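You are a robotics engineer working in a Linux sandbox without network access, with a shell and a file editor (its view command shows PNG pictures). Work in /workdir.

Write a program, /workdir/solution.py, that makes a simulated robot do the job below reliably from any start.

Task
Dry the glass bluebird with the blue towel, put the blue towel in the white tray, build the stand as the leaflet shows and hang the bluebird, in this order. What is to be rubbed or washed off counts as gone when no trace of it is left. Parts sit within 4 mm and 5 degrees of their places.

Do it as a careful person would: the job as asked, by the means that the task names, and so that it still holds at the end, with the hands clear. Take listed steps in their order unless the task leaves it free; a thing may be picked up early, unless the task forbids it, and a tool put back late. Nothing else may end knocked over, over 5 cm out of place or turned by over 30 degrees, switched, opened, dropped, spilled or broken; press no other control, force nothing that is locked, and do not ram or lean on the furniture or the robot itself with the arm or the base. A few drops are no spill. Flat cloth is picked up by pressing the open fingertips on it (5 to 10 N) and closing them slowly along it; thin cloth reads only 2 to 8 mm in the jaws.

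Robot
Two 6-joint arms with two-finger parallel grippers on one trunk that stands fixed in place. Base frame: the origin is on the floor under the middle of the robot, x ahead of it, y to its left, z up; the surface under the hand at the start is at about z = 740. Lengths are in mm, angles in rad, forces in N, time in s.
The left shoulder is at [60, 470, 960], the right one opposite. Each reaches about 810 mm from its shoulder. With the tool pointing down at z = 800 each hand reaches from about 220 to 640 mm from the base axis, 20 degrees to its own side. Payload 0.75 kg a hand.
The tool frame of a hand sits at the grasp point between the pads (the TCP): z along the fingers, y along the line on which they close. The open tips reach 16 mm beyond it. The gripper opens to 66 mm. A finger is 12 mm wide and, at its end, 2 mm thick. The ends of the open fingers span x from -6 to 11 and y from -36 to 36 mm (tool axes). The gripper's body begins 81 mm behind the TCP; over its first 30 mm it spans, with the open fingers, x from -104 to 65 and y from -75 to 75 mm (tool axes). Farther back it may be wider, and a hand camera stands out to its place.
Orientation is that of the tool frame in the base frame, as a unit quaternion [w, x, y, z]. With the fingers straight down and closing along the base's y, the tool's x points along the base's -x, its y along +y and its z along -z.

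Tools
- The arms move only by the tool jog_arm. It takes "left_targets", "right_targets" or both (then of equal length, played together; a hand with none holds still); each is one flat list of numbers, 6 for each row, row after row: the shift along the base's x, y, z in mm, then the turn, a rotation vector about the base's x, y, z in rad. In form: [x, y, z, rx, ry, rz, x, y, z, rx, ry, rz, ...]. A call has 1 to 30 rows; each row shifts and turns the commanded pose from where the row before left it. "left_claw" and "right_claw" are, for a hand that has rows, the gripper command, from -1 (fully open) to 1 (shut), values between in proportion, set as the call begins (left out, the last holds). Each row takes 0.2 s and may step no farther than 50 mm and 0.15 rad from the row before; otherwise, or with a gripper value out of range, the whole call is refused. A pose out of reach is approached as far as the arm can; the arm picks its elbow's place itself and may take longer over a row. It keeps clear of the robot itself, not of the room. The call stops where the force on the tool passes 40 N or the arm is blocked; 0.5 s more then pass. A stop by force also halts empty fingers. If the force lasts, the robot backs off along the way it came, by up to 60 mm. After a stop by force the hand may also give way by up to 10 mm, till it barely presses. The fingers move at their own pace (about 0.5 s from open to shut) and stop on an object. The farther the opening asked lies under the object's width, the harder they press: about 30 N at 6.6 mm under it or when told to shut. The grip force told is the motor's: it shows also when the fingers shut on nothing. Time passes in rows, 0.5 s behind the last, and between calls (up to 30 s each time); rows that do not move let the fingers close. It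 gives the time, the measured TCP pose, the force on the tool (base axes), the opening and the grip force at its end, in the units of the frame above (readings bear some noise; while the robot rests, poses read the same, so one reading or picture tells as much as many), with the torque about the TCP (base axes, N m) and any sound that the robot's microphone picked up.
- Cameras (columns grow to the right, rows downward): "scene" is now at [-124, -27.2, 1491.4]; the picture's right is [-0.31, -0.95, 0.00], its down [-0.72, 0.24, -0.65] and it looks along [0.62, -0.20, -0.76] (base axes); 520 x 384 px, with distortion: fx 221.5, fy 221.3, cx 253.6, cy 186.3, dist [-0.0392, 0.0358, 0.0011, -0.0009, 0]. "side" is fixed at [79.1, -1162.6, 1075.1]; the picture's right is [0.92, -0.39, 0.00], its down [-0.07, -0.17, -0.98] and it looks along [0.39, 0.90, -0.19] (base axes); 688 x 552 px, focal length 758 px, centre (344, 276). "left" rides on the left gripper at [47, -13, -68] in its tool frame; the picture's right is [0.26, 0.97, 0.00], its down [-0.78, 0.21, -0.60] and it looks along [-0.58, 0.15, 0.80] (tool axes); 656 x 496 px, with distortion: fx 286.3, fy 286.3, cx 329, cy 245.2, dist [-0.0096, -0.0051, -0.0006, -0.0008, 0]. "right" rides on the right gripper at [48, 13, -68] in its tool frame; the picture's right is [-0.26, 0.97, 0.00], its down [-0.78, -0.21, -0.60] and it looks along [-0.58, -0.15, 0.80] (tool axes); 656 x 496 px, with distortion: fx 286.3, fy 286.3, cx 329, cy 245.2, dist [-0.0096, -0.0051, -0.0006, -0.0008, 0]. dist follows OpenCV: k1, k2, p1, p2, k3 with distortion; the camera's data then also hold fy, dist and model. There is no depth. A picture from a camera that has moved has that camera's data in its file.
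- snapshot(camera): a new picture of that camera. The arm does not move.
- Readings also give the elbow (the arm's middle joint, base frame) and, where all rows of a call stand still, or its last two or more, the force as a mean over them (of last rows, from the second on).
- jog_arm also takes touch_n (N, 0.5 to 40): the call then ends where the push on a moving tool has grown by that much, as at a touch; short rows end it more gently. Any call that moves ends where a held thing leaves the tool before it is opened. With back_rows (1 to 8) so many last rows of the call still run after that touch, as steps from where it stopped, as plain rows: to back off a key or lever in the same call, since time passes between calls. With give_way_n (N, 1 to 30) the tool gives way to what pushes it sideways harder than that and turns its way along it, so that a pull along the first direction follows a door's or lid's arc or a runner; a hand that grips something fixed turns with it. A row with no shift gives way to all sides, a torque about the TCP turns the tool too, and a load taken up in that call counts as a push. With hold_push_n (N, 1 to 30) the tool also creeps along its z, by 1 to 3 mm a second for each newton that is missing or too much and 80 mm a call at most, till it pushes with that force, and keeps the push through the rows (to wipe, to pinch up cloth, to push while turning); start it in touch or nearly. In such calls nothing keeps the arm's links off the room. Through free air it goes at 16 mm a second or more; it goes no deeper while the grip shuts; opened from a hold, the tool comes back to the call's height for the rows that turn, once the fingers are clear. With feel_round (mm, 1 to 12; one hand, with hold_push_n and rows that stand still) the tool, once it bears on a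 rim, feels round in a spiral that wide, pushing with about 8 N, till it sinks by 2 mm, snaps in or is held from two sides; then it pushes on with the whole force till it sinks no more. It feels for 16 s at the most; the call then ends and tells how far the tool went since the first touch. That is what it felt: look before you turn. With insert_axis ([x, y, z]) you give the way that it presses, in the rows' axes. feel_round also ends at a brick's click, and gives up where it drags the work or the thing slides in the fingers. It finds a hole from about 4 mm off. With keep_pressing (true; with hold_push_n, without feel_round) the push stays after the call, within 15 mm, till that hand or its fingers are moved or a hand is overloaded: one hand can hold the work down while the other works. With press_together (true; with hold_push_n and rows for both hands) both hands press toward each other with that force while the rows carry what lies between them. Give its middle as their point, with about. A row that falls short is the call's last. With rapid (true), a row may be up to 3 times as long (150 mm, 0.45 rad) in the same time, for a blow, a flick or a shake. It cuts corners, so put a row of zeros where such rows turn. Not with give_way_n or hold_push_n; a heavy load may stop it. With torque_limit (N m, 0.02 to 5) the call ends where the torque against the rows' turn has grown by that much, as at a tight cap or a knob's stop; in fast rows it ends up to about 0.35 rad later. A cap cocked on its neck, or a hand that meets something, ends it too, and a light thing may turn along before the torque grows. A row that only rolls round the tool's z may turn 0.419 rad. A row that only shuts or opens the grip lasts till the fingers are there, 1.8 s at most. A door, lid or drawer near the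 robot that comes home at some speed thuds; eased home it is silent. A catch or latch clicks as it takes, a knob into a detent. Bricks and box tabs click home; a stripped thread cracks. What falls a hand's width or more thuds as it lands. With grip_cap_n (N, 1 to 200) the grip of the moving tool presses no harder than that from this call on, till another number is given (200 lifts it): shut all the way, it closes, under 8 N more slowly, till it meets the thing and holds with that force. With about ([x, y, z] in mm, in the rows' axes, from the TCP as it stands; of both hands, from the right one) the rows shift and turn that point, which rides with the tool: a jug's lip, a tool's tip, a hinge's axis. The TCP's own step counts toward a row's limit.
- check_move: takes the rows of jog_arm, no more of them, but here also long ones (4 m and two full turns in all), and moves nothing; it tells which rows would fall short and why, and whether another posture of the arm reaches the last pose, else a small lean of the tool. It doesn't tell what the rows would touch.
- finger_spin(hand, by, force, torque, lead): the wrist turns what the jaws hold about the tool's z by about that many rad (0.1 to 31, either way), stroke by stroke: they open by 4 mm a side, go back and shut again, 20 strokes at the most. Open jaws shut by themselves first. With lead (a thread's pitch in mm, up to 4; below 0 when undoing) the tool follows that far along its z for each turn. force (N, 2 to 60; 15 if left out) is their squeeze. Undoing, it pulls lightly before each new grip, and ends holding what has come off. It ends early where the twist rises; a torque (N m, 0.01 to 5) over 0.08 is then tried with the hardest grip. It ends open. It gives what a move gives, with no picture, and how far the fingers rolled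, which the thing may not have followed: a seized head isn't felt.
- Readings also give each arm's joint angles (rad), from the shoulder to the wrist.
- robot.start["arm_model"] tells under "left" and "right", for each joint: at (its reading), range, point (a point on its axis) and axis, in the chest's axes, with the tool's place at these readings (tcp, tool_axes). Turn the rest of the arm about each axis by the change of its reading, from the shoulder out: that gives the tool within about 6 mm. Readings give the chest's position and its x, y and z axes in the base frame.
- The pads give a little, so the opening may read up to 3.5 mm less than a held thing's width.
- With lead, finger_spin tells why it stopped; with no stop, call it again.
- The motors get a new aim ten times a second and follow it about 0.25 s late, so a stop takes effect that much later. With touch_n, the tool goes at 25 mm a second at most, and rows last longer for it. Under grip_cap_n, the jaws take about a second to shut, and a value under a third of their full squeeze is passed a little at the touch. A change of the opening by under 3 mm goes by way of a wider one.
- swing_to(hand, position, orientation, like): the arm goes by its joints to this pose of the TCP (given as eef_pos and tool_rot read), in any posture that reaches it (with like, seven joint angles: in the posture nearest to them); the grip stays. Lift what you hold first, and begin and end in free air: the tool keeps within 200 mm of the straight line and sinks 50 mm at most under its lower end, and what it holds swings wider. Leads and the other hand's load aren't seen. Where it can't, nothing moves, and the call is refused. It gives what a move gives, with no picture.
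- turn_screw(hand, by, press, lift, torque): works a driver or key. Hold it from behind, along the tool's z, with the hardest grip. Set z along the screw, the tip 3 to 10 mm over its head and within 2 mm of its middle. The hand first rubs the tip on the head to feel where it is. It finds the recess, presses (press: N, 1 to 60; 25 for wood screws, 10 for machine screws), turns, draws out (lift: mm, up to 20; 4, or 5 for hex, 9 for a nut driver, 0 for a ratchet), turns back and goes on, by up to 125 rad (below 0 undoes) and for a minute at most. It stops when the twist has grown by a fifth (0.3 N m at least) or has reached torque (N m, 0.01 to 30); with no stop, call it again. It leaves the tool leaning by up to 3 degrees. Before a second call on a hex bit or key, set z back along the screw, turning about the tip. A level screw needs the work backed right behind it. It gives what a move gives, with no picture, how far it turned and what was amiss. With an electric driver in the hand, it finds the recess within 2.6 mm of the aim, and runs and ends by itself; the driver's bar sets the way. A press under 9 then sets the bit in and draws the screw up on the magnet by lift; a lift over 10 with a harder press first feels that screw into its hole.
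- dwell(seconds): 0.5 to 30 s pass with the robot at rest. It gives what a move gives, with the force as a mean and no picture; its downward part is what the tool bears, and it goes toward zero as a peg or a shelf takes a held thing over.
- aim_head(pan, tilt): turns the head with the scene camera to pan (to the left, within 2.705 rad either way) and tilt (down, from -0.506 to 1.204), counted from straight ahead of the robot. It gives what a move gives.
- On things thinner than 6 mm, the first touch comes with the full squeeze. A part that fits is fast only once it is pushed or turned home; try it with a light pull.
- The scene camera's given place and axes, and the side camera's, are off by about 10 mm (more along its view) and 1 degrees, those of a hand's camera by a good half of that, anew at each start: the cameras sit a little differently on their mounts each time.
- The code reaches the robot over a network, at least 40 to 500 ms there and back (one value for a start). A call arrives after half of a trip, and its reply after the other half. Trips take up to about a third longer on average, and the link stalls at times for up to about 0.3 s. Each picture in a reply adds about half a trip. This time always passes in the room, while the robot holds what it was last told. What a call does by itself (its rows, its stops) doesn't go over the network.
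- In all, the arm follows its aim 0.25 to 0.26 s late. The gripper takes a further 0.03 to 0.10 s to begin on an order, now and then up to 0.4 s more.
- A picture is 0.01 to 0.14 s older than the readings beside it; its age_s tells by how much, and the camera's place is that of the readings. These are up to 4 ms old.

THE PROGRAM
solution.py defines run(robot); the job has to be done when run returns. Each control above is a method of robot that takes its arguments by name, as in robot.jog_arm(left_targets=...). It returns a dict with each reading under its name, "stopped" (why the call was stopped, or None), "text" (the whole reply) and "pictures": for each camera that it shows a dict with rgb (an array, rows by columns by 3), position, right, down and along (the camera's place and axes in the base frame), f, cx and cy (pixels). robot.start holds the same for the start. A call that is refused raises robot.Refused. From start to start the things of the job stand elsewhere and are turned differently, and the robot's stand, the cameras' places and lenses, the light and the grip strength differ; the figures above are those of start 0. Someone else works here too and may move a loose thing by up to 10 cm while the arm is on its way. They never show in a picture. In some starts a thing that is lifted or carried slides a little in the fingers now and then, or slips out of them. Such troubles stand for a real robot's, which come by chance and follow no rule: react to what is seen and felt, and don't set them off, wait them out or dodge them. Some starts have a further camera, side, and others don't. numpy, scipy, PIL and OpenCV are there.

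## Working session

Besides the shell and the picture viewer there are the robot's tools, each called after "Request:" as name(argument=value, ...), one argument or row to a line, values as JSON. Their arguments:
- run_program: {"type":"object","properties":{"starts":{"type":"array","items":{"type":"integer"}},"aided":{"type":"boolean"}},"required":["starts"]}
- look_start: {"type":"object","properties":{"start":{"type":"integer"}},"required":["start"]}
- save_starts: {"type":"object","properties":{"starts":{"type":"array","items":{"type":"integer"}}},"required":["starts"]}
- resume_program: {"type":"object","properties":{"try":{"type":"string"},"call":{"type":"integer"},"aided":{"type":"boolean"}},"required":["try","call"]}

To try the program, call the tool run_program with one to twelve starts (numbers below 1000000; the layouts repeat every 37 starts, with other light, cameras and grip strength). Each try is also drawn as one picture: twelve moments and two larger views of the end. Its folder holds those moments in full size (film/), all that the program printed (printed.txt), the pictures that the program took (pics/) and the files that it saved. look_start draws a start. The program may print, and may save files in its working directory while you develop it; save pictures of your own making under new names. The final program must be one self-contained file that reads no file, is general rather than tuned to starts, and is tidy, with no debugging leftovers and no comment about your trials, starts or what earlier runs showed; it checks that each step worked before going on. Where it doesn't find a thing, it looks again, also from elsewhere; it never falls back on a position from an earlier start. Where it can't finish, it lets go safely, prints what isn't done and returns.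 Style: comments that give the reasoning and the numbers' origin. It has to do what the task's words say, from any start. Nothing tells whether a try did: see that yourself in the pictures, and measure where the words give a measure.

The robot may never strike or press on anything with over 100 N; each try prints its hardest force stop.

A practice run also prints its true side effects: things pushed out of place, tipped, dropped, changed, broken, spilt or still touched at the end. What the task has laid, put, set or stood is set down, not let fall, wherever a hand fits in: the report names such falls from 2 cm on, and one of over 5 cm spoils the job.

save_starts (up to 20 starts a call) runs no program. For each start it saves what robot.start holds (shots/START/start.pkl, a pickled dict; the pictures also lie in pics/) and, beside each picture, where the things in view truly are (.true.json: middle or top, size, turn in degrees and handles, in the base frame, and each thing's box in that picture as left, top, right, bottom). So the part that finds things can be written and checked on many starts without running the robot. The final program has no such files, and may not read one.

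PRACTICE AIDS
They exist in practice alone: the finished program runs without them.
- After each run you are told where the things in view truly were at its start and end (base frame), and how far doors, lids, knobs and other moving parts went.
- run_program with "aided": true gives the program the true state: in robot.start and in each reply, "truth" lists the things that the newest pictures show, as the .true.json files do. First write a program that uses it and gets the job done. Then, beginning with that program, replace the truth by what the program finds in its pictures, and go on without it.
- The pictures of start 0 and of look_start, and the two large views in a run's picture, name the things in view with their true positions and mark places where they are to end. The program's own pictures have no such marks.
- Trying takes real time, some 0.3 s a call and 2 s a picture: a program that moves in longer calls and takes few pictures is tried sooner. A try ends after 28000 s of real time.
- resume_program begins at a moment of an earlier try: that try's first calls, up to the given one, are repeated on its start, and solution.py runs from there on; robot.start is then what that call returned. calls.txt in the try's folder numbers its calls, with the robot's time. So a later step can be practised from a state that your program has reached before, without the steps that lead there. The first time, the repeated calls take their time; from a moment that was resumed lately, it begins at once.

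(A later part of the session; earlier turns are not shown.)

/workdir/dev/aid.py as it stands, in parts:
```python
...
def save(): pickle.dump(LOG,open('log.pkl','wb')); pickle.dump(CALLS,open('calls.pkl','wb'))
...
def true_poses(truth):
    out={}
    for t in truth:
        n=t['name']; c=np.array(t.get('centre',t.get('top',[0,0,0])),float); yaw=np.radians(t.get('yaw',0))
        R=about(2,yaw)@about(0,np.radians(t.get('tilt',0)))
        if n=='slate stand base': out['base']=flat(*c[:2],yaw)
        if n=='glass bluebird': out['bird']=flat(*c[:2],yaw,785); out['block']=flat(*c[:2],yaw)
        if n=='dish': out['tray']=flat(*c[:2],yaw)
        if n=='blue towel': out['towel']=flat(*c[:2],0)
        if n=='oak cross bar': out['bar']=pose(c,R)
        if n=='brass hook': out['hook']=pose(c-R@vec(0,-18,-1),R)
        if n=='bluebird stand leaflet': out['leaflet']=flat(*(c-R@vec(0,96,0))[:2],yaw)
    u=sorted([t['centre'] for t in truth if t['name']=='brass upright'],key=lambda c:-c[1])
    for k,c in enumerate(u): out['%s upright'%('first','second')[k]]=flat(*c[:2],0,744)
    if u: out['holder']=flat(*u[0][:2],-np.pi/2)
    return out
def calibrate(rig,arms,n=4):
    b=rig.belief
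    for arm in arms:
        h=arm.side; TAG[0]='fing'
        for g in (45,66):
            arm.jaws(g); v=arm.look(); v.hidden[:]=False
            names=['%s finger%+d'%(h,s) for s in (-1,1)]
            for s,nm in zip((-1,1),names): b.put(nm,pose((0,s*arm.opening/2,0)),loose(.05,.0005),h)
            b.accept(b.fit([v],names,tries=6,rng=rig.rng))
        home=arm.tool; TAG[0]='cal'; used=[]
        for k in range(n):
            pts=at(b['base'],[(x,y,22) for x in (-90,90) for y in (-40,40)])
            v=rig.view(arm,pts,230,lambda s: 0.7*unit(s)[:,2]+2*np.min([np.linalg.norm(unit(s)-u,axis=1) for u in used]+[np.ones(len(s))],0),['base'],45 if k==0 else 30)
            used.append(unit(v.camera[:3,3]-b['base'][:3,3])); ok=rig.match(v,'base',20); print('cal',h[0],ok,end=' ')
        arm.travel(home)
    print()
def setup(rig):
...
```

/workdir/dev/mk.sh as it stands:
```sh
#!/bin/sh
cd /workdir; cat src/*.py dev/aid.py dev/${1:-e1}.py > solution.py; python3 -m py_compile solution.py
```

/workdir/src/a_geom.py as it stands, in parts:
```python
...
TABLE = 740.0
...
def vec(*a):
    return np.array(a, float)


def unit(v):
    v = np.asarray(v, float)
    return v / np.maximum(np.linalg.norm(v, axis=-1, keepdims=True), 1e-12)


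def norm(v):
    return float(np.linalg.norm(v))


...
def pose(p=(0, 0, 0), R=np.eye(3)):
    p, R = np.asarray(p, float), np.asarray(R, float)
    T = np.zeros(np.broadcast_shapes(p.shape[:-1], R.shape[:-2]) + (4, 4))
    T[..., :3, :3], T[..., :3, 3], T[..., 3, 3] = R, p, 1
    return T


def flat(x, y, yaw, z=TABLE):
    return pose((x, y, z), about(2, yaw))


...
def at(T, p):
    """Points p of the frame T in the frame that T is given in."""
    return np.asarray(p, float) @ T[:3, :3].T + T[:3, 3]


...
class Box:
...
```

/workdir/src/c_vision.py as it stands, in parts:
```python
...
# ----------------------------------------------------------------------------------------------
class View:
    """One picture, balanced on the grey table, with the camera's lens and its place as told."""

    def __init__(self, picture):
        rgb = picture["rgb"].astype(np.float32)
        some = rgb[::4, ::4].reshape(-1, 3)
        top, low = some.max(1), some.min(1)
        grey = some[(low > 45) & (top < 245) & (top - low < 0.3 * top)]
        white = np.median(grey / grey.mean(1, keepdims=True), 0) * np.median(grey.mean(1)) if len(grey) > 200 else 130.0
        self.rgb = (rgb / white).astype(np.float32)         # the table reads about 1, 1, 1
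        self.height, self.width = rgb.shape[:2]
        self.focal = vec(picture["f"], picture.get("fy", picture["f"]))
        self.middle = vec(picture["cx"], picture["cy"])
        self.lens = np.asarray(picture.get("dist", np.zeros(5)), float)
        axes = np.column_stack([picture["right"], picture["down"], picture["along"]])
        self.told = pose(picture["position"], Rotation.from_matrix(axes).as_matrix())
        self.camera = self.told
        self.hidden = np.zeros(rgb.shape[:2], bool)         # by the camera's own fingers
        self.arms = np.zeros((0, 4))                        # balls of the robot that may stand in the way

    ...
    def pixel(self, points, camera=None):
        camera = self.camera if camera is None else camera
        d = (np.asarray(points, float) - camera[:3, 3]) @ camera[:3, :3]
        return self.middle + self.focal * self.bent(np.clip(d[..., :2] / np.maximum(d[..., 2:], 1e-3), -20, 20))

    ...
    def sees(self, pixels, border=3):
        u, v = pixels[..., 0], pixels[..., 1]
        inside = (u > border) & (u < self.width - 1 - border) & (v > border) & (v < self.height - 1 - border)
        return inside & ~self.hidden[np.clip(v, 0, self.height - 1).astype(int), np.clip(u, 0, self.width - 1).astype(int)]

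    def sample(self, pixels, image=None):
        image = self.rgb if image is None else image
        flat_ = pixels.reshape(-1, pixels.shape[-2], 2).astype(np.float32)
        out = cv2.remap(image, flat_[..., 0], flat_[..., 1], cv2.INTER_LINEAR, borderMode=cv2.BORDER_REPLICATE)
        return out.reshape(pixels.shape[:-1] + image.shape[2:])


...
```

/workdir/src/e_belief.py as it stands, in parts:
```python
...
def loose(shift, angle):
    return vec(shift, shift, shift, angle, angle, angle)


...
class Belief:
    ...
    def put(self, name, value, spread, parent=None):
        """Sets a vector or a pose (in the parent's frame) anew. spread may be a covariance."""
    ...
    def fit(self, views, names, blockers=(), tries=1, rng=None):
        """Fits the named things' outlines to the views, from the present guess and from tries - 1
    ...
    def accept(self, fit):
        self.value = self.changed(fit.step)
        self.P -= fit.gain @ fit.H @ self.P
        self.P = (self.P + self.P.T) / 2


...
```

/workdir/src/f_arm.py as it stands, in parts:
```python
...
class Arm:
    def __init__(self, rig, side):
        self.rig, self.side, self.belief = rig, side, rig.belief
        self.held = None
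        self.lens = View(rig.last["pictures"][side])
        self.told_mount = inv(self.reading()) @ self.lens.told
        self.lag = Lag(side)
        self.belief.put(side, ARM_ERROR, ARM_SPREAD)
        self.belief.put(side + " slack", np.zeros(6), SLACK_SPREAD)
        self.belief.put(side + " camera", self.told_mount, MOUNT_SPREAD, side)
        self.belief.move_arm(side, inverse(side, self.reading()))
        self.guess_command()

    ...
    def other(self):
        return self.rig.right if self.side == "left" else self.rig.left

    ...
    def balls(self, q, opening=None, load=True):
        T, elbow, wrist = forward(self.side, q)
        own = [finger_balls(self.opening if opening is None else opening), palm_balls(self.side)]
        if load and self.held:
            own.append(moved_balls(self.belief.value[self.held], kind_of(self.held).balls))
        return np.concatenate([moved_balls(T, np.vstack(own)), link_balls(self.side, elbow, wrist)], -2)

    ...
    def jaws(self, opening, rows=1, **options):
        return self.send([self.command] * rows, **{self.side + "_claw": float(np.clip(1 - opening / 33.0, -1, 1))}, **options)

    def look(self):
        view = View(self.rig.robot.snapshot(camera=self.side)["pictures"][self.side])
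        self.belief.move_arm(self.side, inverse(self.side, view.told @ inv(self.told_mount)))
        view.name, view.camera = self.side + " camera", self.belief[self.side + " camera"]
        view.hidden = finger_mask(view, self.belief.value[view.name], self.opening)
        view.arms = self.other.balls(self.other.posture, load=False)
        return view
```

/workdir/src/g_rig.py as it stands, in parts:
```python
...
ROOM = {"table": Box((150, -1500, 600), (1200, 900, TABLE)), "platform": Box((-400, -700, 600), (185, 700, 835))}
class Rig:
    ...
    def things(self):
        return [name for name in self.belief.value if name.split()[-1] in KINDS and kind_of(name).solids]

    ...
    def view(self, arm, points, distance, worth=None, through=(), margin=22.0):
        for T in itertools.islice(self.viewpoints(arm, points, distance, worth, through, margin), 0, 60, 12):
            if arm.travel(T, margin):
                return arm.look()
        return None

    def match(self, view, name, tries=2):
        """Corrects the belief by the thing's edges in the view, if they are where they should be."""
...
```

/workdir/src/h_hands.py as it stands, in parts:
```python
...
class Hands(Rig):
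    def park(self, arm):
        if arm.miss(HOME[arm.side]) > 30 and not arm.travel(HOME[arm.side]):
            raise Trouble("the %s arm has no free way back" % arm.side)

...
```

View /workdir/dev/m.png

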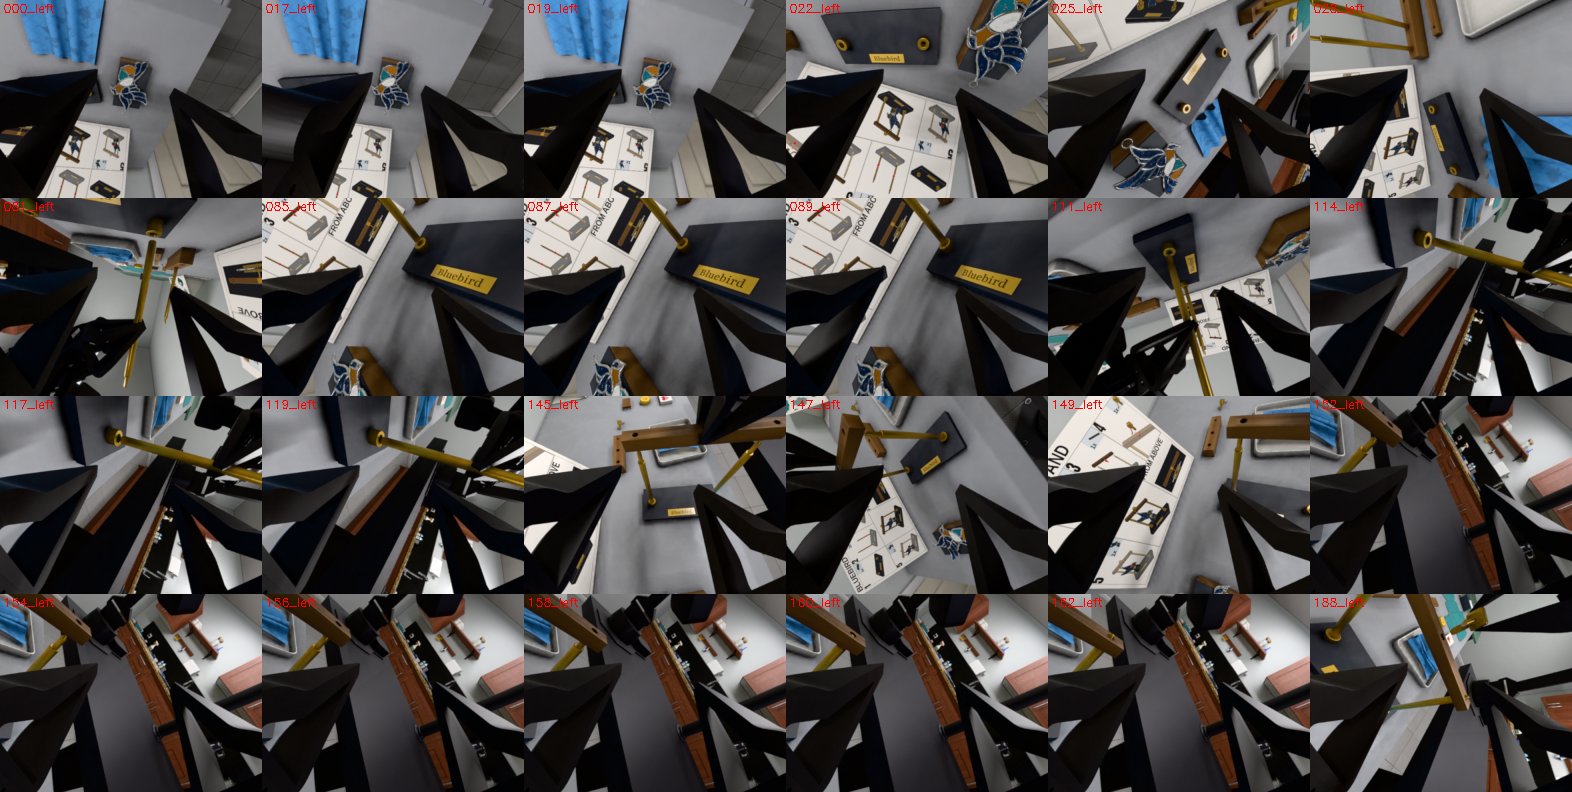

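```bash
cd /workdir && python3 - <<'E'
import re
s=open('src/c_vision.py').read()
old=s[s.index('class View:'):s.index("        self.height, self.width")]
new='''class View:
    """One picture, with the camera's lens and its place as told. Its colours are divided by grey,
    the colour that this camera gives the table, so that the table reads about 1, 1, 1."""

    def __init__(self, picture, grey=130.0):
        self.rgb = rgb = (picture["rgb"] / grey).astype(np.float32)
'''
s=s.replace(old,new)
s=s.replace('''    def sample(self, pixels, image=None):''','''    def table_colour(self):
        """The commonest colour in front of the robot: from the median, by ever narrower means."""
        spots = np.mgrid[260:760:8, -650:250:8, TABLE:TABLE + 1].reshape(3, -1).T
        pixels = self.pixel(spots)
        colours = np.log(self.sample(pixels[self.sees(pixels)]) + 0.01)
        best = np.median(colours, 0)
        for width in (0.3, 0.2, 0.15, 0.1, 0.1):
            d = colours - best
            shade = d.mean(1, keepdims=True)
            best = best + np.average(d, 0, 1e-9 + np.exp(-((d - 0.8 * shade) ** 2).sum(1) / width ** 2 * 8))
        return np.exp(best)

    def sample(self, pixels, image=None):''')
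open('src/c_vision.py','w').write(s)
s=open('src/f_arm.py').read()
s=s.replace('''        self.held = None
        self.lens''','''        self.held, self.grey = None, None
        self.lens''')
s=s.replace('''        view = View(self.rig.robot.snapshot(camera=self.side)["pictures"][self.side])
''','''        view = View(self.rig.robot.snapshot(camera=self.side)["pictures"][self.side], 130.0 if self.grey is None else self.grey)
''')
s=s.replace('''self.other.balls(self.other.posture, load=False)
        return view''','''self.other.balls(self.other.posture, load=False)
        if self.grey is None:       # the first look is at the table, and the exposure never changes
            colour = view.table_colour().astype(np.float32)
            self.grey, view.rgb = 130.0 * colour, view.rgb / colour
        return view''')
open('src/f_arm.py','w').write(s)
E
cat > dev/e3.py <<'E'
def zone(x,y,hx=130,hy=180): return np.array([(x+a*hx,y+c*hy,TABLE) for a in (-1,0,1) for c in (-1,0,1)])
def novel(used,w=2): return lambda s: 0.7*unit(s)[:,2]+w*np.min([np.linalg.norm(unit(s)-u,axis=1) for u in used]+[np.ones(len(s))],0)
def run(robot):
  try:
    rig=Hands(robot); setup(rig); b=rig.belief; L,R=rig.left,rig.right
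    print(json.dumps([t for t in robot.start['truth'] if t['name'] in ('glass bluebird',)]))
    ROOM['unknown']=Box((200,-1500,600),(1200,900,955)); ROOM['unknown2']=Box((590,-1500,600),(1200,900,1015))
    names=rig.things()
    for arm,zs in ((R,[(520,-20),(470,-250),(620,-350),(520,-100)]),(L,[(520,0),(420,170),(560,80)])):
        if arm is R: rig.park(L)
        used=[]
        for k,z in enumerate(zs):
            TAG[0]='survey'; v=rig.view(arm,zone(*z),380,novel(used,1 if k else 0),names+['unknown','unknown2'],25); used.append(unit(v.camera[:3,3]-vec(*z,TABLE)))
            if k==0:
                h=arm.side
                for g in (45,66):
                    TAG[0]='fing'; arm.jaws(g); w=arm.look(); w.hidden[:]=False
                    nm2=['%s finger%+d'%(h,s) for s in (-1,1)]
                    for s,nm in zip((-1,1),nm2): b.put(nm,pose((0,s*arm.opening/2,0)),loose(.05,.0005),h)
                    f=b.fit([w],nm2,tries=6,rng=rig.rng); b.accept(f); print('f%.2f'%f.share,end=' ')
                TAG[0]='survey'; v=arm.look()
            print(arm.side[0],[int(rig.match(v,n,20 if n=='base' and k<2 else 3)) for n in ('base','tray','holder','bar','bird')],end=' ')
        rig.park(arm)
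    del ROOM['unknown'],ROOM['unknown2']
    if 'hook' not in b.value:
        b.put('hook',flat(*{2:(768,-353),7:(638,-357)}[HOOKLESS(b)],0,750),loose(3,.1))
    used=[]; TAG[0]='hook'
    c=at(b['hook'],(0,-18,-1)); pts=c+np.vstack([np.zeros(3),30*np.eye(3)[:2],-30*np.eye(3)[:2]])
    for d in (200,120,120,120):
        v=rig.view(R,pts,d,novel(used),['hook','bar']); used.append(unit(v.camera[:3,3]-c)); rig.match(v,'bar'); rig.match(v,'holder'); rig.match(v,'tray')
    rig.park(R); used=[]; TAG[0]='bird'
    for d in (130,130):
        v=rig.view(L,at(b['bird'],[(x,y,4) for x in (-40,40) for y in (-70,0,70)]),d,novel(used,.5),['bird','block']); used.append(unit(v.camera[:3,3]-b['bird'][:3,3])); print(rig.match(v,'bird',6),end=' ')
    print(L.grey,R.grey,rig.last['clock'])
  except Trouble as e: print('TROUBLE',e)
  finally: save()
def HOOKLESS(b): return 2 if b['bar'][0,3]>700 else 7
import json
E
sh dev/mk.sh e3
```

```text
(no output)
```

Request:
run_program(
  starts=[39,44,47,56,57,61,63,68,70,37,51,58],
  aided=true,
)

```text
start 39: the program ran to its end; ended at 95 s after 42 calls; force stops 0; side effects: none; picture: runs/015_start39/film.png
truly, at the start (base frame, mm): blue towel middle [333.0, 0.0, 748.0], its own corners [[266.0, 81.0, 746.0], [266.0, -82.0, 750.0], [405.0, -71.0, 748.0], [405.0, 71.0, 755.0]], 83% lying open; glass bluebird middle [441.0, 170.0, 787.0], turned -90.0 degrees; dish top [377.0, -290.0, 744.0], turned -96.0 degrees; slate stand base middle [544.0, -86.0, 757.0], turned 87.0 degrees; brass upright middle [545.0, -230.0, 847.0], turned -90.0 degrees; brass upright middle [545.0, -280.0, 847.0], turned -90.0 degrees; oak cross bar middle [714.0, -411.0, 748.0], turned -115.0 degrees; brass hook middle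 [768.0, -353.0, 757.0], turned 163.0 degrees; mailer left inner wall middle [390.0, -733.0, 741.0], turned to 0.0 degrees (shut 90.0, open 0.0); mailer left wall top middle [390.0, -773.0, 741.0], turned to 0.0 degrees (shut 90.0, open 0.0); mailer left front ear middle [294.0, -829.0, 741.0], turned to -0.0 degrees (shut 90.0, open 0.0); mailer left outer wall middle [390.0, -814.0, 741.0], turned to -0.0 degrees (shut 90.0, open 0.0); heart case middle [325.0, -605.0, 748.0], turned -90.0 degrees; wax pot middle [420.0, -605.0, 748.0], turned -90.0 degrees; mailer left back ear middle [485.0, -829.0, 741.0], turned to 0.0 degrees (shut 90.0, open 0.0); mailer front wall middle [293.0, -950.0, 741.0], turned to -0.0 degrees (shut 90.0, open 0.0)
truly, at the end (base frame, mm): blue towel middle [333.0, 0.0, 748.0], its own corners [[266.0, 81.0, 746.0], [266.0, -82.0, 750.0], [405.0, -71.0, 748.0], [405.0, 71.0, 755.0]], 83% lying open; glass bluebird middle [441.0, 170.0, 787.0], turned -90.0 degrees; dish top [377.0, -290.0, 744.0], turned -96.0 degrees; slate stand base middle [544.0, -86.0, 757.0], turned 87.0 degrees; brass upright middle [545.0, -230.0, 847.0], turned -90.0 degrees; brass upright middle [545.0, -280.0, 847.0], turned -90.0 degrees; oak cross bar middle [714.0, -411.0, 748.0], turned -115.0 degrees; brass hook middle [768.0, -353.0, 757.0], turned 163.0 degrees; heart case middle [325.0, -605.0, 748.0], turned -90.0 degrees; wax pot middle [420.0, -605.0, 748.0], turned -90.0 degrees; mailer left inner wall middle [390.0, -733.0, 741.0], turned to 0.0 degrees (shut 90.0, open 0.0); buffer middle [510.0, -605.0, 748.0], turned -90.0 degrees; mailer left wall top middle [390.0, -773.0, 741.0], turned to 0.0 degrees (shut 90.0, open 0.0); bluebird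 stand leaflet middle [737.0, -72.0, 873.0], turned -82.0 degrees; mailer left front ear middle [294.0, -829.0, 741.0], turned to -0.0 degrees (shut 90.0, open 0.0); mailer left outer wall middle [390.0, -814.0, 741.0], turned to -0.0 degrees (shut 90.0, open 0.0)
truly, parts that move: mailer left inner wall turns from 90 (shut) to 0 (open) degrees: 0 at the start, 0 to 0 on the way, 0 at the end; mailer left wall top turns from 90 (shut) to 0 (open) degrees: 0 at the start, 0 to 0 on the way, 0 at the end; mailer left front ear turns from 90 (shut) to 0 (open) degrees: -0 at the start, -0 to -0 on the way, -0 at the end; mailer left outer wall turns from 90 (shut) to 0 (open) degrees: -0 at the start, -0 to -0 on the way, -0 at the end; mailer left back ear turns from 90 (shut) to 0 (open) degrees: 0 at the start, 0 to 0 on the way, 0 at the end; mailer front wall turns from 90 (shut) to 0 (open) degrees: -0 at the start, -0 to -0 on the way, -0 at the end; mailer left lid wing turns from 90 (shut) to 0 (open) degrees: 0 at the start, 0 to 0 on the way, 0 at the end
[{"name": "glass bluebird", "centre": [441.0, 170.0, 787.0], "size": [110.0, 164.0, 5.0], "yaw": -90.0, "tilt": 0, "foot_top_z": [785.0, 790.0]}]
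f0.91 f0.89 r [1, 1, 1, 0, 1] r [1, 1, 1, 1, 1] r [1, 1, 1, 1, 0] r [1, 1, 1, 1, 1] f0.95 f0.97 l [1, 1, 1, 1, 1] l [1, 0, 0, 0, 1] l [1, 1, 1, 1, 1] True True [115.3 110.8 106.8] [132.9 123.9 118.6] 94.1

start 44: the program ran to its end; ended at 90 s after 42 calls; force stops 0; side effects: none; picture: runs/015_start44/film.png
truly, at the start (base frame, mm): blue towel middle [383.0, 0.0, 748.0], its own corners [[316.0, 81.0, 746.0], [316.0, -82.0, 750.0], [455.0, -71.0, 748.0], [455.0, 71.0, 755.0]], 83% lying open; glass bluebird middle [491.0, 170.0, 787.0], turned -90.0 degrees; dish top [387.0, -297.0, 744.0], turned -77.0 degrees; slate stand base middle [536.0, -29.0, 757.0], turned -78.0 degrees; brass upright middle [595.0, -230.0, 847.0], turned -90.0 degrees; brass upright middle [595.0, -280.0, 847.0], turned -90.0 degrees; oak cross bar middle [533.0, -296.0, 748.0], turned -79.0 degrees; mailer left front ear middle [344.0, -829.0, 741.0], turned to -0.0 degrees (shut 90.0, open 0.0); mailer left inner wall middle [440.0, -733.0, 741.0], turned to 0.0 degrees (shut 90.0, open 0.0); heart case middle [375.0, -605.0, 748.0], turned -90.0 degrees; mailer left wall top middle [440.0, -773.0, 741.0], turned to 0.0 degrees (shut 90.0, open 0.0); mailer left outer wall middle [440.0, -814.0, 741.0], turned to -0.0 degrees (shut 90.0, open 0.0); wax pot middle [470.0, -605.0, 748.0], turned -90.0 degrees; mailer front wall middle [343.0, -950.0, 741.0], turned to -0.0 degrees (shut 90.0, open 0.0); mailer left back ear middle [535.0, -829.0, 741.0], turned to 0.0 degrees (shut 90.0, open 0.0); mailer middle [440.0, -950.0, 741.0], turned -90.0 degrees
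truly, at the end (base frame, mm): blue towel middle [383.0, 0.0, 748.0], its own corners [[316.0, 81.0, 746.0], [316.0, -82.0, 750.0], [455.0, -71.0, 748.0], [455.0, 71.0, 755.0]], 83% lying open; glass bluebird middle [491.0, 170.0, 787.0], turned -90.0 degrees; dish top [387.0, -297.0, 744.0], turned -77.0 degrees; slate stand base middle [536.0, -29.0, 757.0], turned -78.0 degrees; brass upright middle [595.0, -230.0, 847.0], turned -90.0 degrees; brass upright middle [595.0, -280.0, 847.0], turned -90.0 degrees; oak cross bar middle [533.0, -296.0, 748.0], turned -79.0 degrees; bluebird stand leaflet middle [775.0, 5.0, 873.0], turned -82.0 degrees; heart case middle [375.0, -605.0, 748.0], turned -90.0 degrees; wax pot middle [470.0, -605.0, 748.0], turned -90.0 degrees; mailer left inner wall middle [440.0, -733.0, 741.0], turned to 0.0 degrees (shut 90.0, open 0.0); buffer middle [560.0, -605.0, 748.0], turned -90.0 degrees; mailer left wall top middle [440.0, -773.0, 741.0], turned to 0.0 degrees (shut 90.0, open 0.0); white tray middle [387.0, -297.0, 752.0], turned -77.0 degrees; mailer left front ear middle [344.0, -829.0, 741.0], turned to -0.0 degrees (shut 90.0, open 0.0); mailer left outer wall middle [440.0, -814.0, 741.0], turned to -0.0 degrees (shut 90.0, open 0.0)
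truly, parts that move: mailer left front ear turns from 90 (shut) to 0 (open) degrees: -0 at the start, -0 to -0 on the way, -0 at the end; mailer left inner wall turns from 90 (shut) to 0 (open) degrees: 0 at the start, 0 to 0 on the way, 0 at the end; mailer left wall top turns from 90 (shut) to 0 (open) degrees: 0 at the start, 0 to 0 on the way, 0 at the end; mailer left outer wall turns from 90 (shut) to 0 (open) degrees: -0 at the start, -0 to -0 on the way, -0 at the end; mailer front wall turns from 90 (shut) to 0 (open) degrees: -0 at the start, -0 to -0 on the way, -0 at the end; mailer left back ear turns from 90 (shut) to 0 (open) degrees: 0 at the start, 0 to 0 on the way, 0 at the end; mailer left lid wing turns from 90 (shut) to 0 (open) degrees: 0 at the start, 0 to 0 on the way, 0 at the end
[{"name": "glass bluebird", "centre": [491.0, 170.0, 787.0], "size": [110.0, 164.0, 5.0], "yaw": -90.0, "tilt": 0, "foot_top_z": [785.0, 790.0]}]
f0.96 f0.90 r [1, 1, 1, 1, 1] r [1, 1, 1, 1, 0] r [1, 1, 1, 1, 0] r [1, 1, 1, 1, 1] f0.92 f0.88 l [1, 1, 1, 1, 1] l [1, 1, 0, 1, 1] l [1, 1, 1, 1, 1] True True [152.  157.8 168.4] [146.9 145.4 148.8] 89.4

start 47: the program ran to its end; ended at 96 s after 42 calls; force stops 0; side effects: none; picture: runs/015_start47/film.png
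truly, at the start (base frame, mm): blue towel middle [383.0, 100.0, 748.0], its own corners [[316.0, 181.0, 746.0], [316.0, 18.0, 750.0], [455.0, 29.0, 748.0], [455.0, 171.0, 755.0]], 83% lying open; glass bluebird middle [491.0, 270.0, 787.0], turned -90.0 degrees; dish top [384.0, -171.0, 744.0], turned -92.0 degrees; slate stand base middle [533.0, 81.0, 757.0], turned 81.0 degrees; brass upright middle [595.0, -130.0, 847.0], turned -90.0 degrees; brass upright middle [595.0, -180.0, 847.0], turned -90.0 degrees; oak cross bar middle [524.0, -289.0, 748.0], turned 107.0 degrees; brass hook middle [536.0, -240.0, 754.0], turned -107.0 degrees; mailer left front ear middle [344.0, -729.0, 741.0], turned to -0.0 degrees (shut 90.0, open 0.0); mailer left wall top middle [440.0, -673.0, 741.0], turned to 0.0 degrees (shut 90.0, open 0.0); mailer left outer wall middle [440.0, -714.0, 741.0], turned to -0.0 degrees (shut 90.0, open 0.0); mailer left inner wall middle [440.0, -633.0, 741.0], turned to 0.0 degrees (shut 90.0, open 0.0); heart case middle [375.0, -505.0, 748.0], turned -90.0 degrees; mailer front wall middle [343.0, -850.0, 741.0], turned to -0.0 degrees (shut 90.0, open 0.0); mailer left back ear middle [535.0, -729.0, 741.0], turned to 0.0 degrees (shut 90.0, open 0.0); mailer middle [440.0, -850.0, 741.0], turned -90.0 degrees
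truly, at the end (base frame, mm): blue towel middle [383.0, 100.0, 748.0], its own corners [[316.0, 181.0, 746.0], [316.0, 18.0, 750.0], [455.0, 29.0, 748.0], [455.0, 171.0, 755.0]], 83% lying open; glass bluebird middle [491.0, 270.0, 787.0], turned -90.0 degrees; dish top [384.0, -171.0, 744.0], turned -92.0 degrees; slate stand base middle [533.0, 81.0, 757.0], turned 81.0 degrees; brass upright middle [595.0, -130.0, 847.0], turned -90.0 degrees; brass upright middle [595.0, -180.0, 847.0], turned -90.0 degrees; oak cross bar middle [524.0, -289.0, 748.0], turned 107.0 degrees; brass hook middle [536.0, -240.0, 754.0], turned -107.0 degrees; bluebird stand leaflet middle [770.0, 111.0, 873.0], turned -90.0 degrees; heart case middle [375.0, -505.0, 748.0], turned -90.0 degrees; mailer left inner wall middle [440.0, -633.0, 741.0], turned to 0.0 degrees (shut 90.0, open 0.0); wax pot middle [470.0, -505.0, 748.0], turned -90.0 degrees; mailer left front ear middle [344.0, -729.0, 741.0], turned to -0.0 degrees (shut 90.0, open 0.0); mailer left wall top middle [440.0, -673.0, 741.0], turned to 0.0 degrees (shut 90.0, open 0.0); mailer left outer wall middle [440.0, -714.0, 741.0], turned to -0.0 degrees (shut 90.0, open 0.0); buffer middle [560.0, -505.0, 748.0], turned -90.0 degrees
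truly, parts that move: mailer left front ear turns from 90 (shut) to 0 (open) degrees: -0 at the start, -0 to -0 on the way, -0 at the end; mailer left wall top turns from 90 (shut) to 0 (open) degrees: 0 at the start, 0 to 0 on the way, 0 at the end; mailer left outer wall turns from 90 (shut) to 0 (open) degrees: -0 at the start, -0 to -0 on the way, -0 at the end; mailer left inner wall turns from 90 (shut) to 0 (open) degrees: 0 at the start, 0 to 0 on the way, 0 at the end; mailer front wall turns from 90 (shut) to 0 (open) degrees: -0 at the start, -0 to -0 on the way, -0 at the end; mailer left back ear turns from 90 (shut) to 0 (open) degrees: 0 at the start, 0 to 0 on the way, 0 at the end
[{"name": "glass bluebird", "centre": [491.0, 270.0, 787.0], "size": [110.0, 164.0, 5.0], "yaw": -90.0, "tilt": 0, "foot_top_z": [785.0, 790.0]}]
f0.96 f0.97 r [1, 1, 1, 1, 1] r [1, 1, 1, 1, 1] r [1, 0, 1, 1, 0] r [1, 1, 1, 1, 0] f0.93 f0.85 l [1, 1, 1, 1, 1] l [1, 1, 1, 0, 1] l [1, 1, 1, 1, 1] True True [162.6 162.3 161.8] [153.2 146.1 144.8] 96.1

start 56: the program ran to its end; ended at 107 s after 44 calls; force stops 0; side effects: none; picture: runs/015_start56/film.png
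truly, at the start (base frame, mm): blue towel middle [333.0, 100.0, 748.0], its own corners [[266.0, 181.0, 746.0], [266.0, 18.0, 750.0], [405.0, 30.0, 748.0], [405.0, 171.0, 755.0]], 83% lying open; glass bluebird middle [441.0, 270.0, 787.0], turned -90.0 degrees; dish top [355.0, -204.0, 744.0], turned -86.0 degrees; slate stand base middle [505.0, 70.0, 757.0], turned -70.0 degrees; brass upright middle [545.0, -130.0, 847.0], turned -90.0 degrees; brass upright middle [545.0, -180.0, 847.0], turned -90.0 degrees; oak cross bar middle [651.0, -300.0, 748.0], turned -163.0 degrees; brass hook middle [664.0, -303.0, 763.0], turned 91.0 degrees; mailer left wall top middle [390.0, -673.0, 741.0], turned to 0.0 degrees (shut 90.0, open 0.0); mailer left outer wall middle [390.0, -714.0, 741.0], turned to -0.0 degrees (shut 90.0, open 0.0); mailer left inner wall middle [390.0, -633.0, 741.0], turned to 0.0 degrees (shut 90.0, open 0.0); mailer left front ear middle [295.0, -728.0, 741.0], turned to -0.0 degrees (shut 90.0, open 0.0); mailer left back ear middle [485.0, -728.0, 741.0], turned to 0.0 degrees (shut 90.0, open 0.0); heart case middle [325.0, -505.0, 748.0], turned -90.0 degrees; wax pot middle [420.0, -505.0, 748.0], turned -90.0 degrees; mailer middle [390.0, -850.0, 741.0], turned -90.0 degrees
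truly, at the end (base frame, mm): blue towel middle [333.0, 100.0, 748.0], its own corners [[266.0, 181.0, 746.0], [266.0, 18.0, 750.0], [405.0, 30.0, 748.0], [405.0, 171.0, 755.0]], 83% lying open; glass bluebird middle [441.0, 270.0, 787.0], turned -90.0 degrees; dish top [355.0, -204.0, 744.0], turned -86.0 degrees; slate stand base middle [505.0, 70.0, 757.0], turned -70.0 degrees; brass upright middle [545.0, -130.0, 847.0], turned -90.0 degrees; brass upright middle [545.0, -180.0, 847.0], turned -90.0 degrees; oak cross bar middle [651.0, -300.0, 748.0], turned -163.0 degrees; brass hook middle [664.0, -303.0, 763.0], turned 91.0 degrees; bluebird stand leaflet middle [750.0, 156.0, 873.0], turned -79.0 degrees; heart case middle [325.0, -505.0, 748.0], turned -90.0 degrees; wax pot middle [420.0, -505.0, 748.0], turned -90.0 degrees; mailer left inner wall middle [390.0, -633.0, 741.0], turned to 0.0 degrees (shut 90.0, open 0.0); mailer left wall top middle [390.0, -673.0, 741.0], turned to 0.0 degrees (shut 90.0, open 0.0); mailer left front ear middle [295.0, -728.0, 741.0], turned to -0.0 degrees (shut 90.0, open 0.0); mailer left outer wall middle [390.0, -714.0, 741.0], turned to -0.0 degrees (shut 90.0, open 0.0); buffer middle [510.0, -505.0, 748.0], turned -90.0 degrees
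truly, parts that move: mailer left wall top turns from 90 (shut) to 0 (open) degrees: 0 at the start, 0 to 0 on the way, 0 at the end; mailer left outer wall turns from 90 (shut) to 0 (open) degrees: -0 at the start, -0 to -0 on the way, -0 at the end; mailer left inner wall turns from 90 (shut) to 0 (open) degrees: 0 at the start, 0 to 0 on the way, 0 at the end; mailer left front ear turns from 90 (shut) to 0 (open) degrees: -0 at the start, -0 to -0 on the way, -0 at the end; mailer left back ear turns from 90 (shut) to 0 (open) degrees: 0 at the start, 0 to 0 on the way, 0 at the end; mailer left lid wing turns from 90 (shut) to 0 (open) degrees: 0 at the start, 0 to 0 on the way, 0 at the end
[{"name": "glass bluebird", "centre": [441.0, 270.0, 787.0], "size": [110.0, 164.0, 5.0], "yaw": -90.0, "tilt": 0, "foot_top_z": [785.0, 790.0]}]
f0.96 f0.86 r [1, 1, 1, 0, 1] r [1, 1, 1, 1, 1] r [0, 1, 1, 1, 0] r [1, 1, 1, 1, 1] f0.98 f0.97 l [1, 1, 1, 1, 1] l [1, 1, 0, 0, 1] l [1, 1, 1, 0, 1] True True [151.1 148.6 151.5] [135.  130.  128.9] 106.8

start 57: the program ran to its end; ended at 110 s after 44 calls; force stops 0; side effects: none; picture: runs/015_start57/film.png
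truly, at the start (base frame, mm): blue towel middle [333.0, 0.0, 748.0], its own corners [[266.0, 81.0, 746.0], [266.0, -82.0, 750.0], [405.0, -70.0, 748.0], [405.0, 71.0, 755.0]], 83% lying open; glass bluebird middle [441.0, 170.0, 787.0], turned -90.0 degrees; dish top [344.0, -299.0, 744.0], turned -86.0 degrees; slate stand base middle [538.0, -10.0, 757.0], turned 83.0 degrees; brass upright middle [545.0, -230.0, 847.0], turned -90.0 degrees; brass upright middle [545.0, -280.0, 847.0], turned -90.0 degrees; oak cross bar middle [490.0, -371.0, 748.0], turned -91.0 degrees; brass hook middle [478.0, -306.0, 755.0], turned 61.0 degrees; mailer left inner wall middle [390.0, -733.0, 741.0], turned to 0.0 degrees (shut 90.0, open 0.0); mailer left front ear middle [295.0, -828.0, 741.0], turned to -0.0 degrees (shut 90.0, open 0.0); mailer left wall top middle [390.0, -773.0, 741.0], turned to 0.0 degrees (shut 90.0, open 0.0); mailer left outer wall middle [390.0, -814.0, 741.0], turned to -0.0 degrees (shut 90.0, open 0.0); heart case middle [325.0, -605.0, 748.0], turned -90.0 degrees; wax pot middle [420.0, -605.0, 748.0], turned -90.0 degrees; mailer left back ear middle [485.0, -828.0, 741.0], turned to 0.0 degrees (shut 90.0, open 0.0); mailer front wall middle [294.0, -950.0, 741.0], turned to -0.0 degrees (shut 90.0, open 0.0)
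truly, at the end (base frame, mm): blue towel middle [333.0, 0.0, 748.0], its own corners [[266.0, 81.0, 746.0], [266.0, -82.0, 750.0], [405.0, -70.0, 748.0], [405.0, 71.0, 755.0]], 83% lying open; glass bluebird middle [441.0, 170.0, 787.0], turned -90.0 degrees; dish top [344.0, -299.0, 744.0], turned -86.0 degrees; slate stand base middle [538.0, -10.0, 757.0], turned 83.0 degrees; brass upright middle [545.0, -230.0, 847.0], turned -90.0 degrees; brass upright middle [545.0, -280.0, 847.0], turned -90.0 degrees; oak cross bar middle [490.0, -371.0, 748.0], turned -91.0 degrees; brass hook middle [478.0, -306.0, 755.0], turned 61.0 degrees; heart case middle [325.0, -605.0, 748.0], turned -90.0 degrees; wax pot middle [420.0, -605.0, 748.0], turned -90.0 degrees; mailer left inner wall middle [390.0, -733.0, 741.0], turned to 0.0 degrees (shut 90.0, open 0.0); buffer middle [510.0, -605.0, 748.0], turned -90.0 degrees; mailer left wall top middle [390.0, -773.0, 741.0], turned to 0.0 degrees (shut 90.0, open 0.0); bluebird stand leaflet middle [764.0, -71.0, 873.0], turned -84.0 degrees; white tray middle [344.0, -299.0, 752.0], turned -86.0 degrees; mailer left front ear middle [295.0, -828.0, 741.0], turned to -0.0 degrees (shut 90.0, open 0.0)
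truly, parts that move: mailer left inner wall turns from 90 (shut) to 0 (open) degrees: 0 at the start, 0 to 0 on the way, 0 at the end; mailer left front ear turns from 90 (shut) to 0 (open) degrees: -0 at the start, -0 to -0 on the way, -0 at the end; mailer left wall top turns from 90 (shut) to 0 (open) degrees: 0 at the start, 0 to 0 on the way, 0 at the end; mailer left outer wall turns from 90 (shut) to 0 (open) degrees: -0 at the start, -0 to -0 on the way, -0 at the end; mailer left back ear turns from 90 (shut) to 0 (open) degrees: 0 at the start, 0 to 0 on the way, 0 at the end; mailer front wall turns from 90 (shut) to 0 (open) degrees: -0 at the start, -0 to -0 on the way, -0 at the end
[{"name": "glass bluebird", "centre": [441.0, 170.0, 787.0], "size": [110.0, 164.0, 5.0], "yaw": -90.0, "tilt": 0, "foot_top_z": [785.0, 790.0]}]
f0.98 f0.99 r [1, 1, 0, 0, 1] r [1, 1, 1, 1, 0] r [1, 1, 1, 1, 1] r [1, 1, 1, 1, 0] f0.97 f0.98 l [1, 1, 1, 0, 1] l [1, 1, 0, 0, 1] l [1, 1, 1, 1, 1] True True [143.6 132.  127.1] [128.7 121.7 116.7] 109.2

start 61: the program ran to its end; ended at 91 s after 42 calls; force stops 0; side effects: none; picture: runs/015_start61/film.png
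truly, at the start (base frame, mm): blue towel middle [333.0, 0.0, 748.0], its own corners [[266.0, 81.0, 746.0], [266.0, -82.0, 750.0], [405.0, -71.0, 748.0], [405.0, 71.0, 755.0]], 83% lying open; glass bluebird middle [441.0, 170.0, 787.0], turned -90.0 degrees; dish top [383.0, -294.0, 744.0], turned -107.0 degrees; slate stand base middle [511.0, -16.0, 757.0], turned -131.0 degrees; brass upright middle [545.0, -230.0, 847.0], turned -90.0 degrees; brass upright middle [545.0, -280.0, 847.0], turned -90.0 degrees; oak cross bar middle [619.0, -397.0, 748.0], turned 93.0 degrees; brass hook middle [642.0, -355.0, 754.0], turned -72.0 degrees; white tray middle [383.0, -294.0, 752.0], turned -107.0 degrees
truly, at the end (base frame, mm): blue towel middle [333.0, 0.0, 748.0], its own corners [[266.0, 81.0, 746.0], [266.0, -82.0, 750.0], [405.0, -71.0, 748.0], [405.0, 71.0, 755.0]], 83% lying open; glass bluebird middle [441.0, 170.0, 787.0], turned -90.0 degrees; dish top [383.0, -294.0, 744.0], turned -107.0 degrees; slate stand base middle [511.0, -16.0, 757.0], turned -131.0 degrees; brass upright middle [545.0, -230.0, 847.0], turned -90.0 degrees; brass upright middle [545.0, -280.0, 847.0], turned -90.0 degrees; oak cross bar middle [619.0, -397.0, 748.0], turned 93.0 degrees; brass hook middle [642.0, -355.0, 754.0], turned -72.0 degrees; heart case middle [325.0, -605.0, 748.0], turned -90.0 degrees; wax pot middle [420.0, -605.0, 748.0], turned -90.0 degrees; mailer left inner wall middle [390.0, -733.0, 741.0], turned to 0.0 degrees (shut 90.0, open 0.0); buffer middle [510.0, -605.0, 748.0], turned -90.0 degrees; bluebird stand leaflet middle [755.0, -5.0, 873.0], turned -97.0 degrees; mailer left wall top middle [390.0, -773.0, 741.0], turned to 0.0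 degrees (shut 90.0, open 0.0); mailer left front ear middle [294.0, -829.0, 741.0], turned to -0.0 degrees (shut 90.0, open 0.0); mailer left outer wall middle [390.0, -814.0, 741.0], turned to -0.0 degrees (shut 90.0, open 0.0)
truly, parts that move: mailer left inner wall turns from 90 (shut) to 0 (open) degrees: 0 at the start, 0 to 0 on the way, 0 at the end; mailer left wall top turns from 90 (shut) to 0 (open) degrees: 0 at the start, 0 to 0 on the way, 0 at the end; mailer left outer wall turns from 90 (shut) to 0 (open) degrees: -0 at the start, -0 to -0 on the way, -0 at the end; mailer left front ear turns from 90 (shut) to 0 (open) degrees: -0 at the start, -0 to -0 on the way, -0 at the end
[{"name": "glass bluebird", "centre": [441.0, 170.0, 787.0], "size": [110.0, 164.0, 5.0], "yaw": -90.0, "tilt": 0, "foot_top_z": [785.0, 790.0]}]
f0.99 f0.97 r [1, 1, 1, 0, 1] r [1, 1, 1, 1, 0] r [1, 1, 1, 1, 1] r [1, 1, 1, 1, 0] f1.00 f0.99 l [1, 1, 1, 1, 1] l [1, 1, 0, 0, 1] l [1, 1, 1, 1, 1] True True [134.8 130.8 126.8] [121.6 118.6 116.7] 90.7

start 63: the program ran to its end; ended at 86 s after 40 calls; force stops 0; side effects: none; picture: runs/015_start63/film.png
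truly, at the start (base frame, mm): blue towel middle [383.0, 50.0, 748.0], its own corners [[316.0, 131.0, 746.0], [316.0, -32.0, 750.0], [455.0, -21.0, 748.0], [455.0, 121.0, 755.0]], 83% lying open; glass bluebird middle [491.0, 220.0, 787.0], turned -90.0 degrees; dish top [383.0, -220.0, 744.0], turned -82.0 degrees; slate stand base middle [532.0, 8.0, 757.0], turned 89.0 degrees; brass upright middle [595.0, -180.0, 847.0], turned -90.0 degrees; brass upright middle [595.0, -230.0, 847.0], turned -90.0 degrees; oak cross bar middle [434.0, -399.0, 748.0], turned -12.0 degrees; brass hook middle [420.0, -389.0, 755.0], turned -19.0 degrees; white tray middle [383.0, -220.0, 752.0], turned -82.0 degrees; bluebird stand leaflet middle [784.0, -124.0, 873.0], turned -92.0 degrees; heart case middle [375.0, -555.0, 748.0], turned -90.0 degrees
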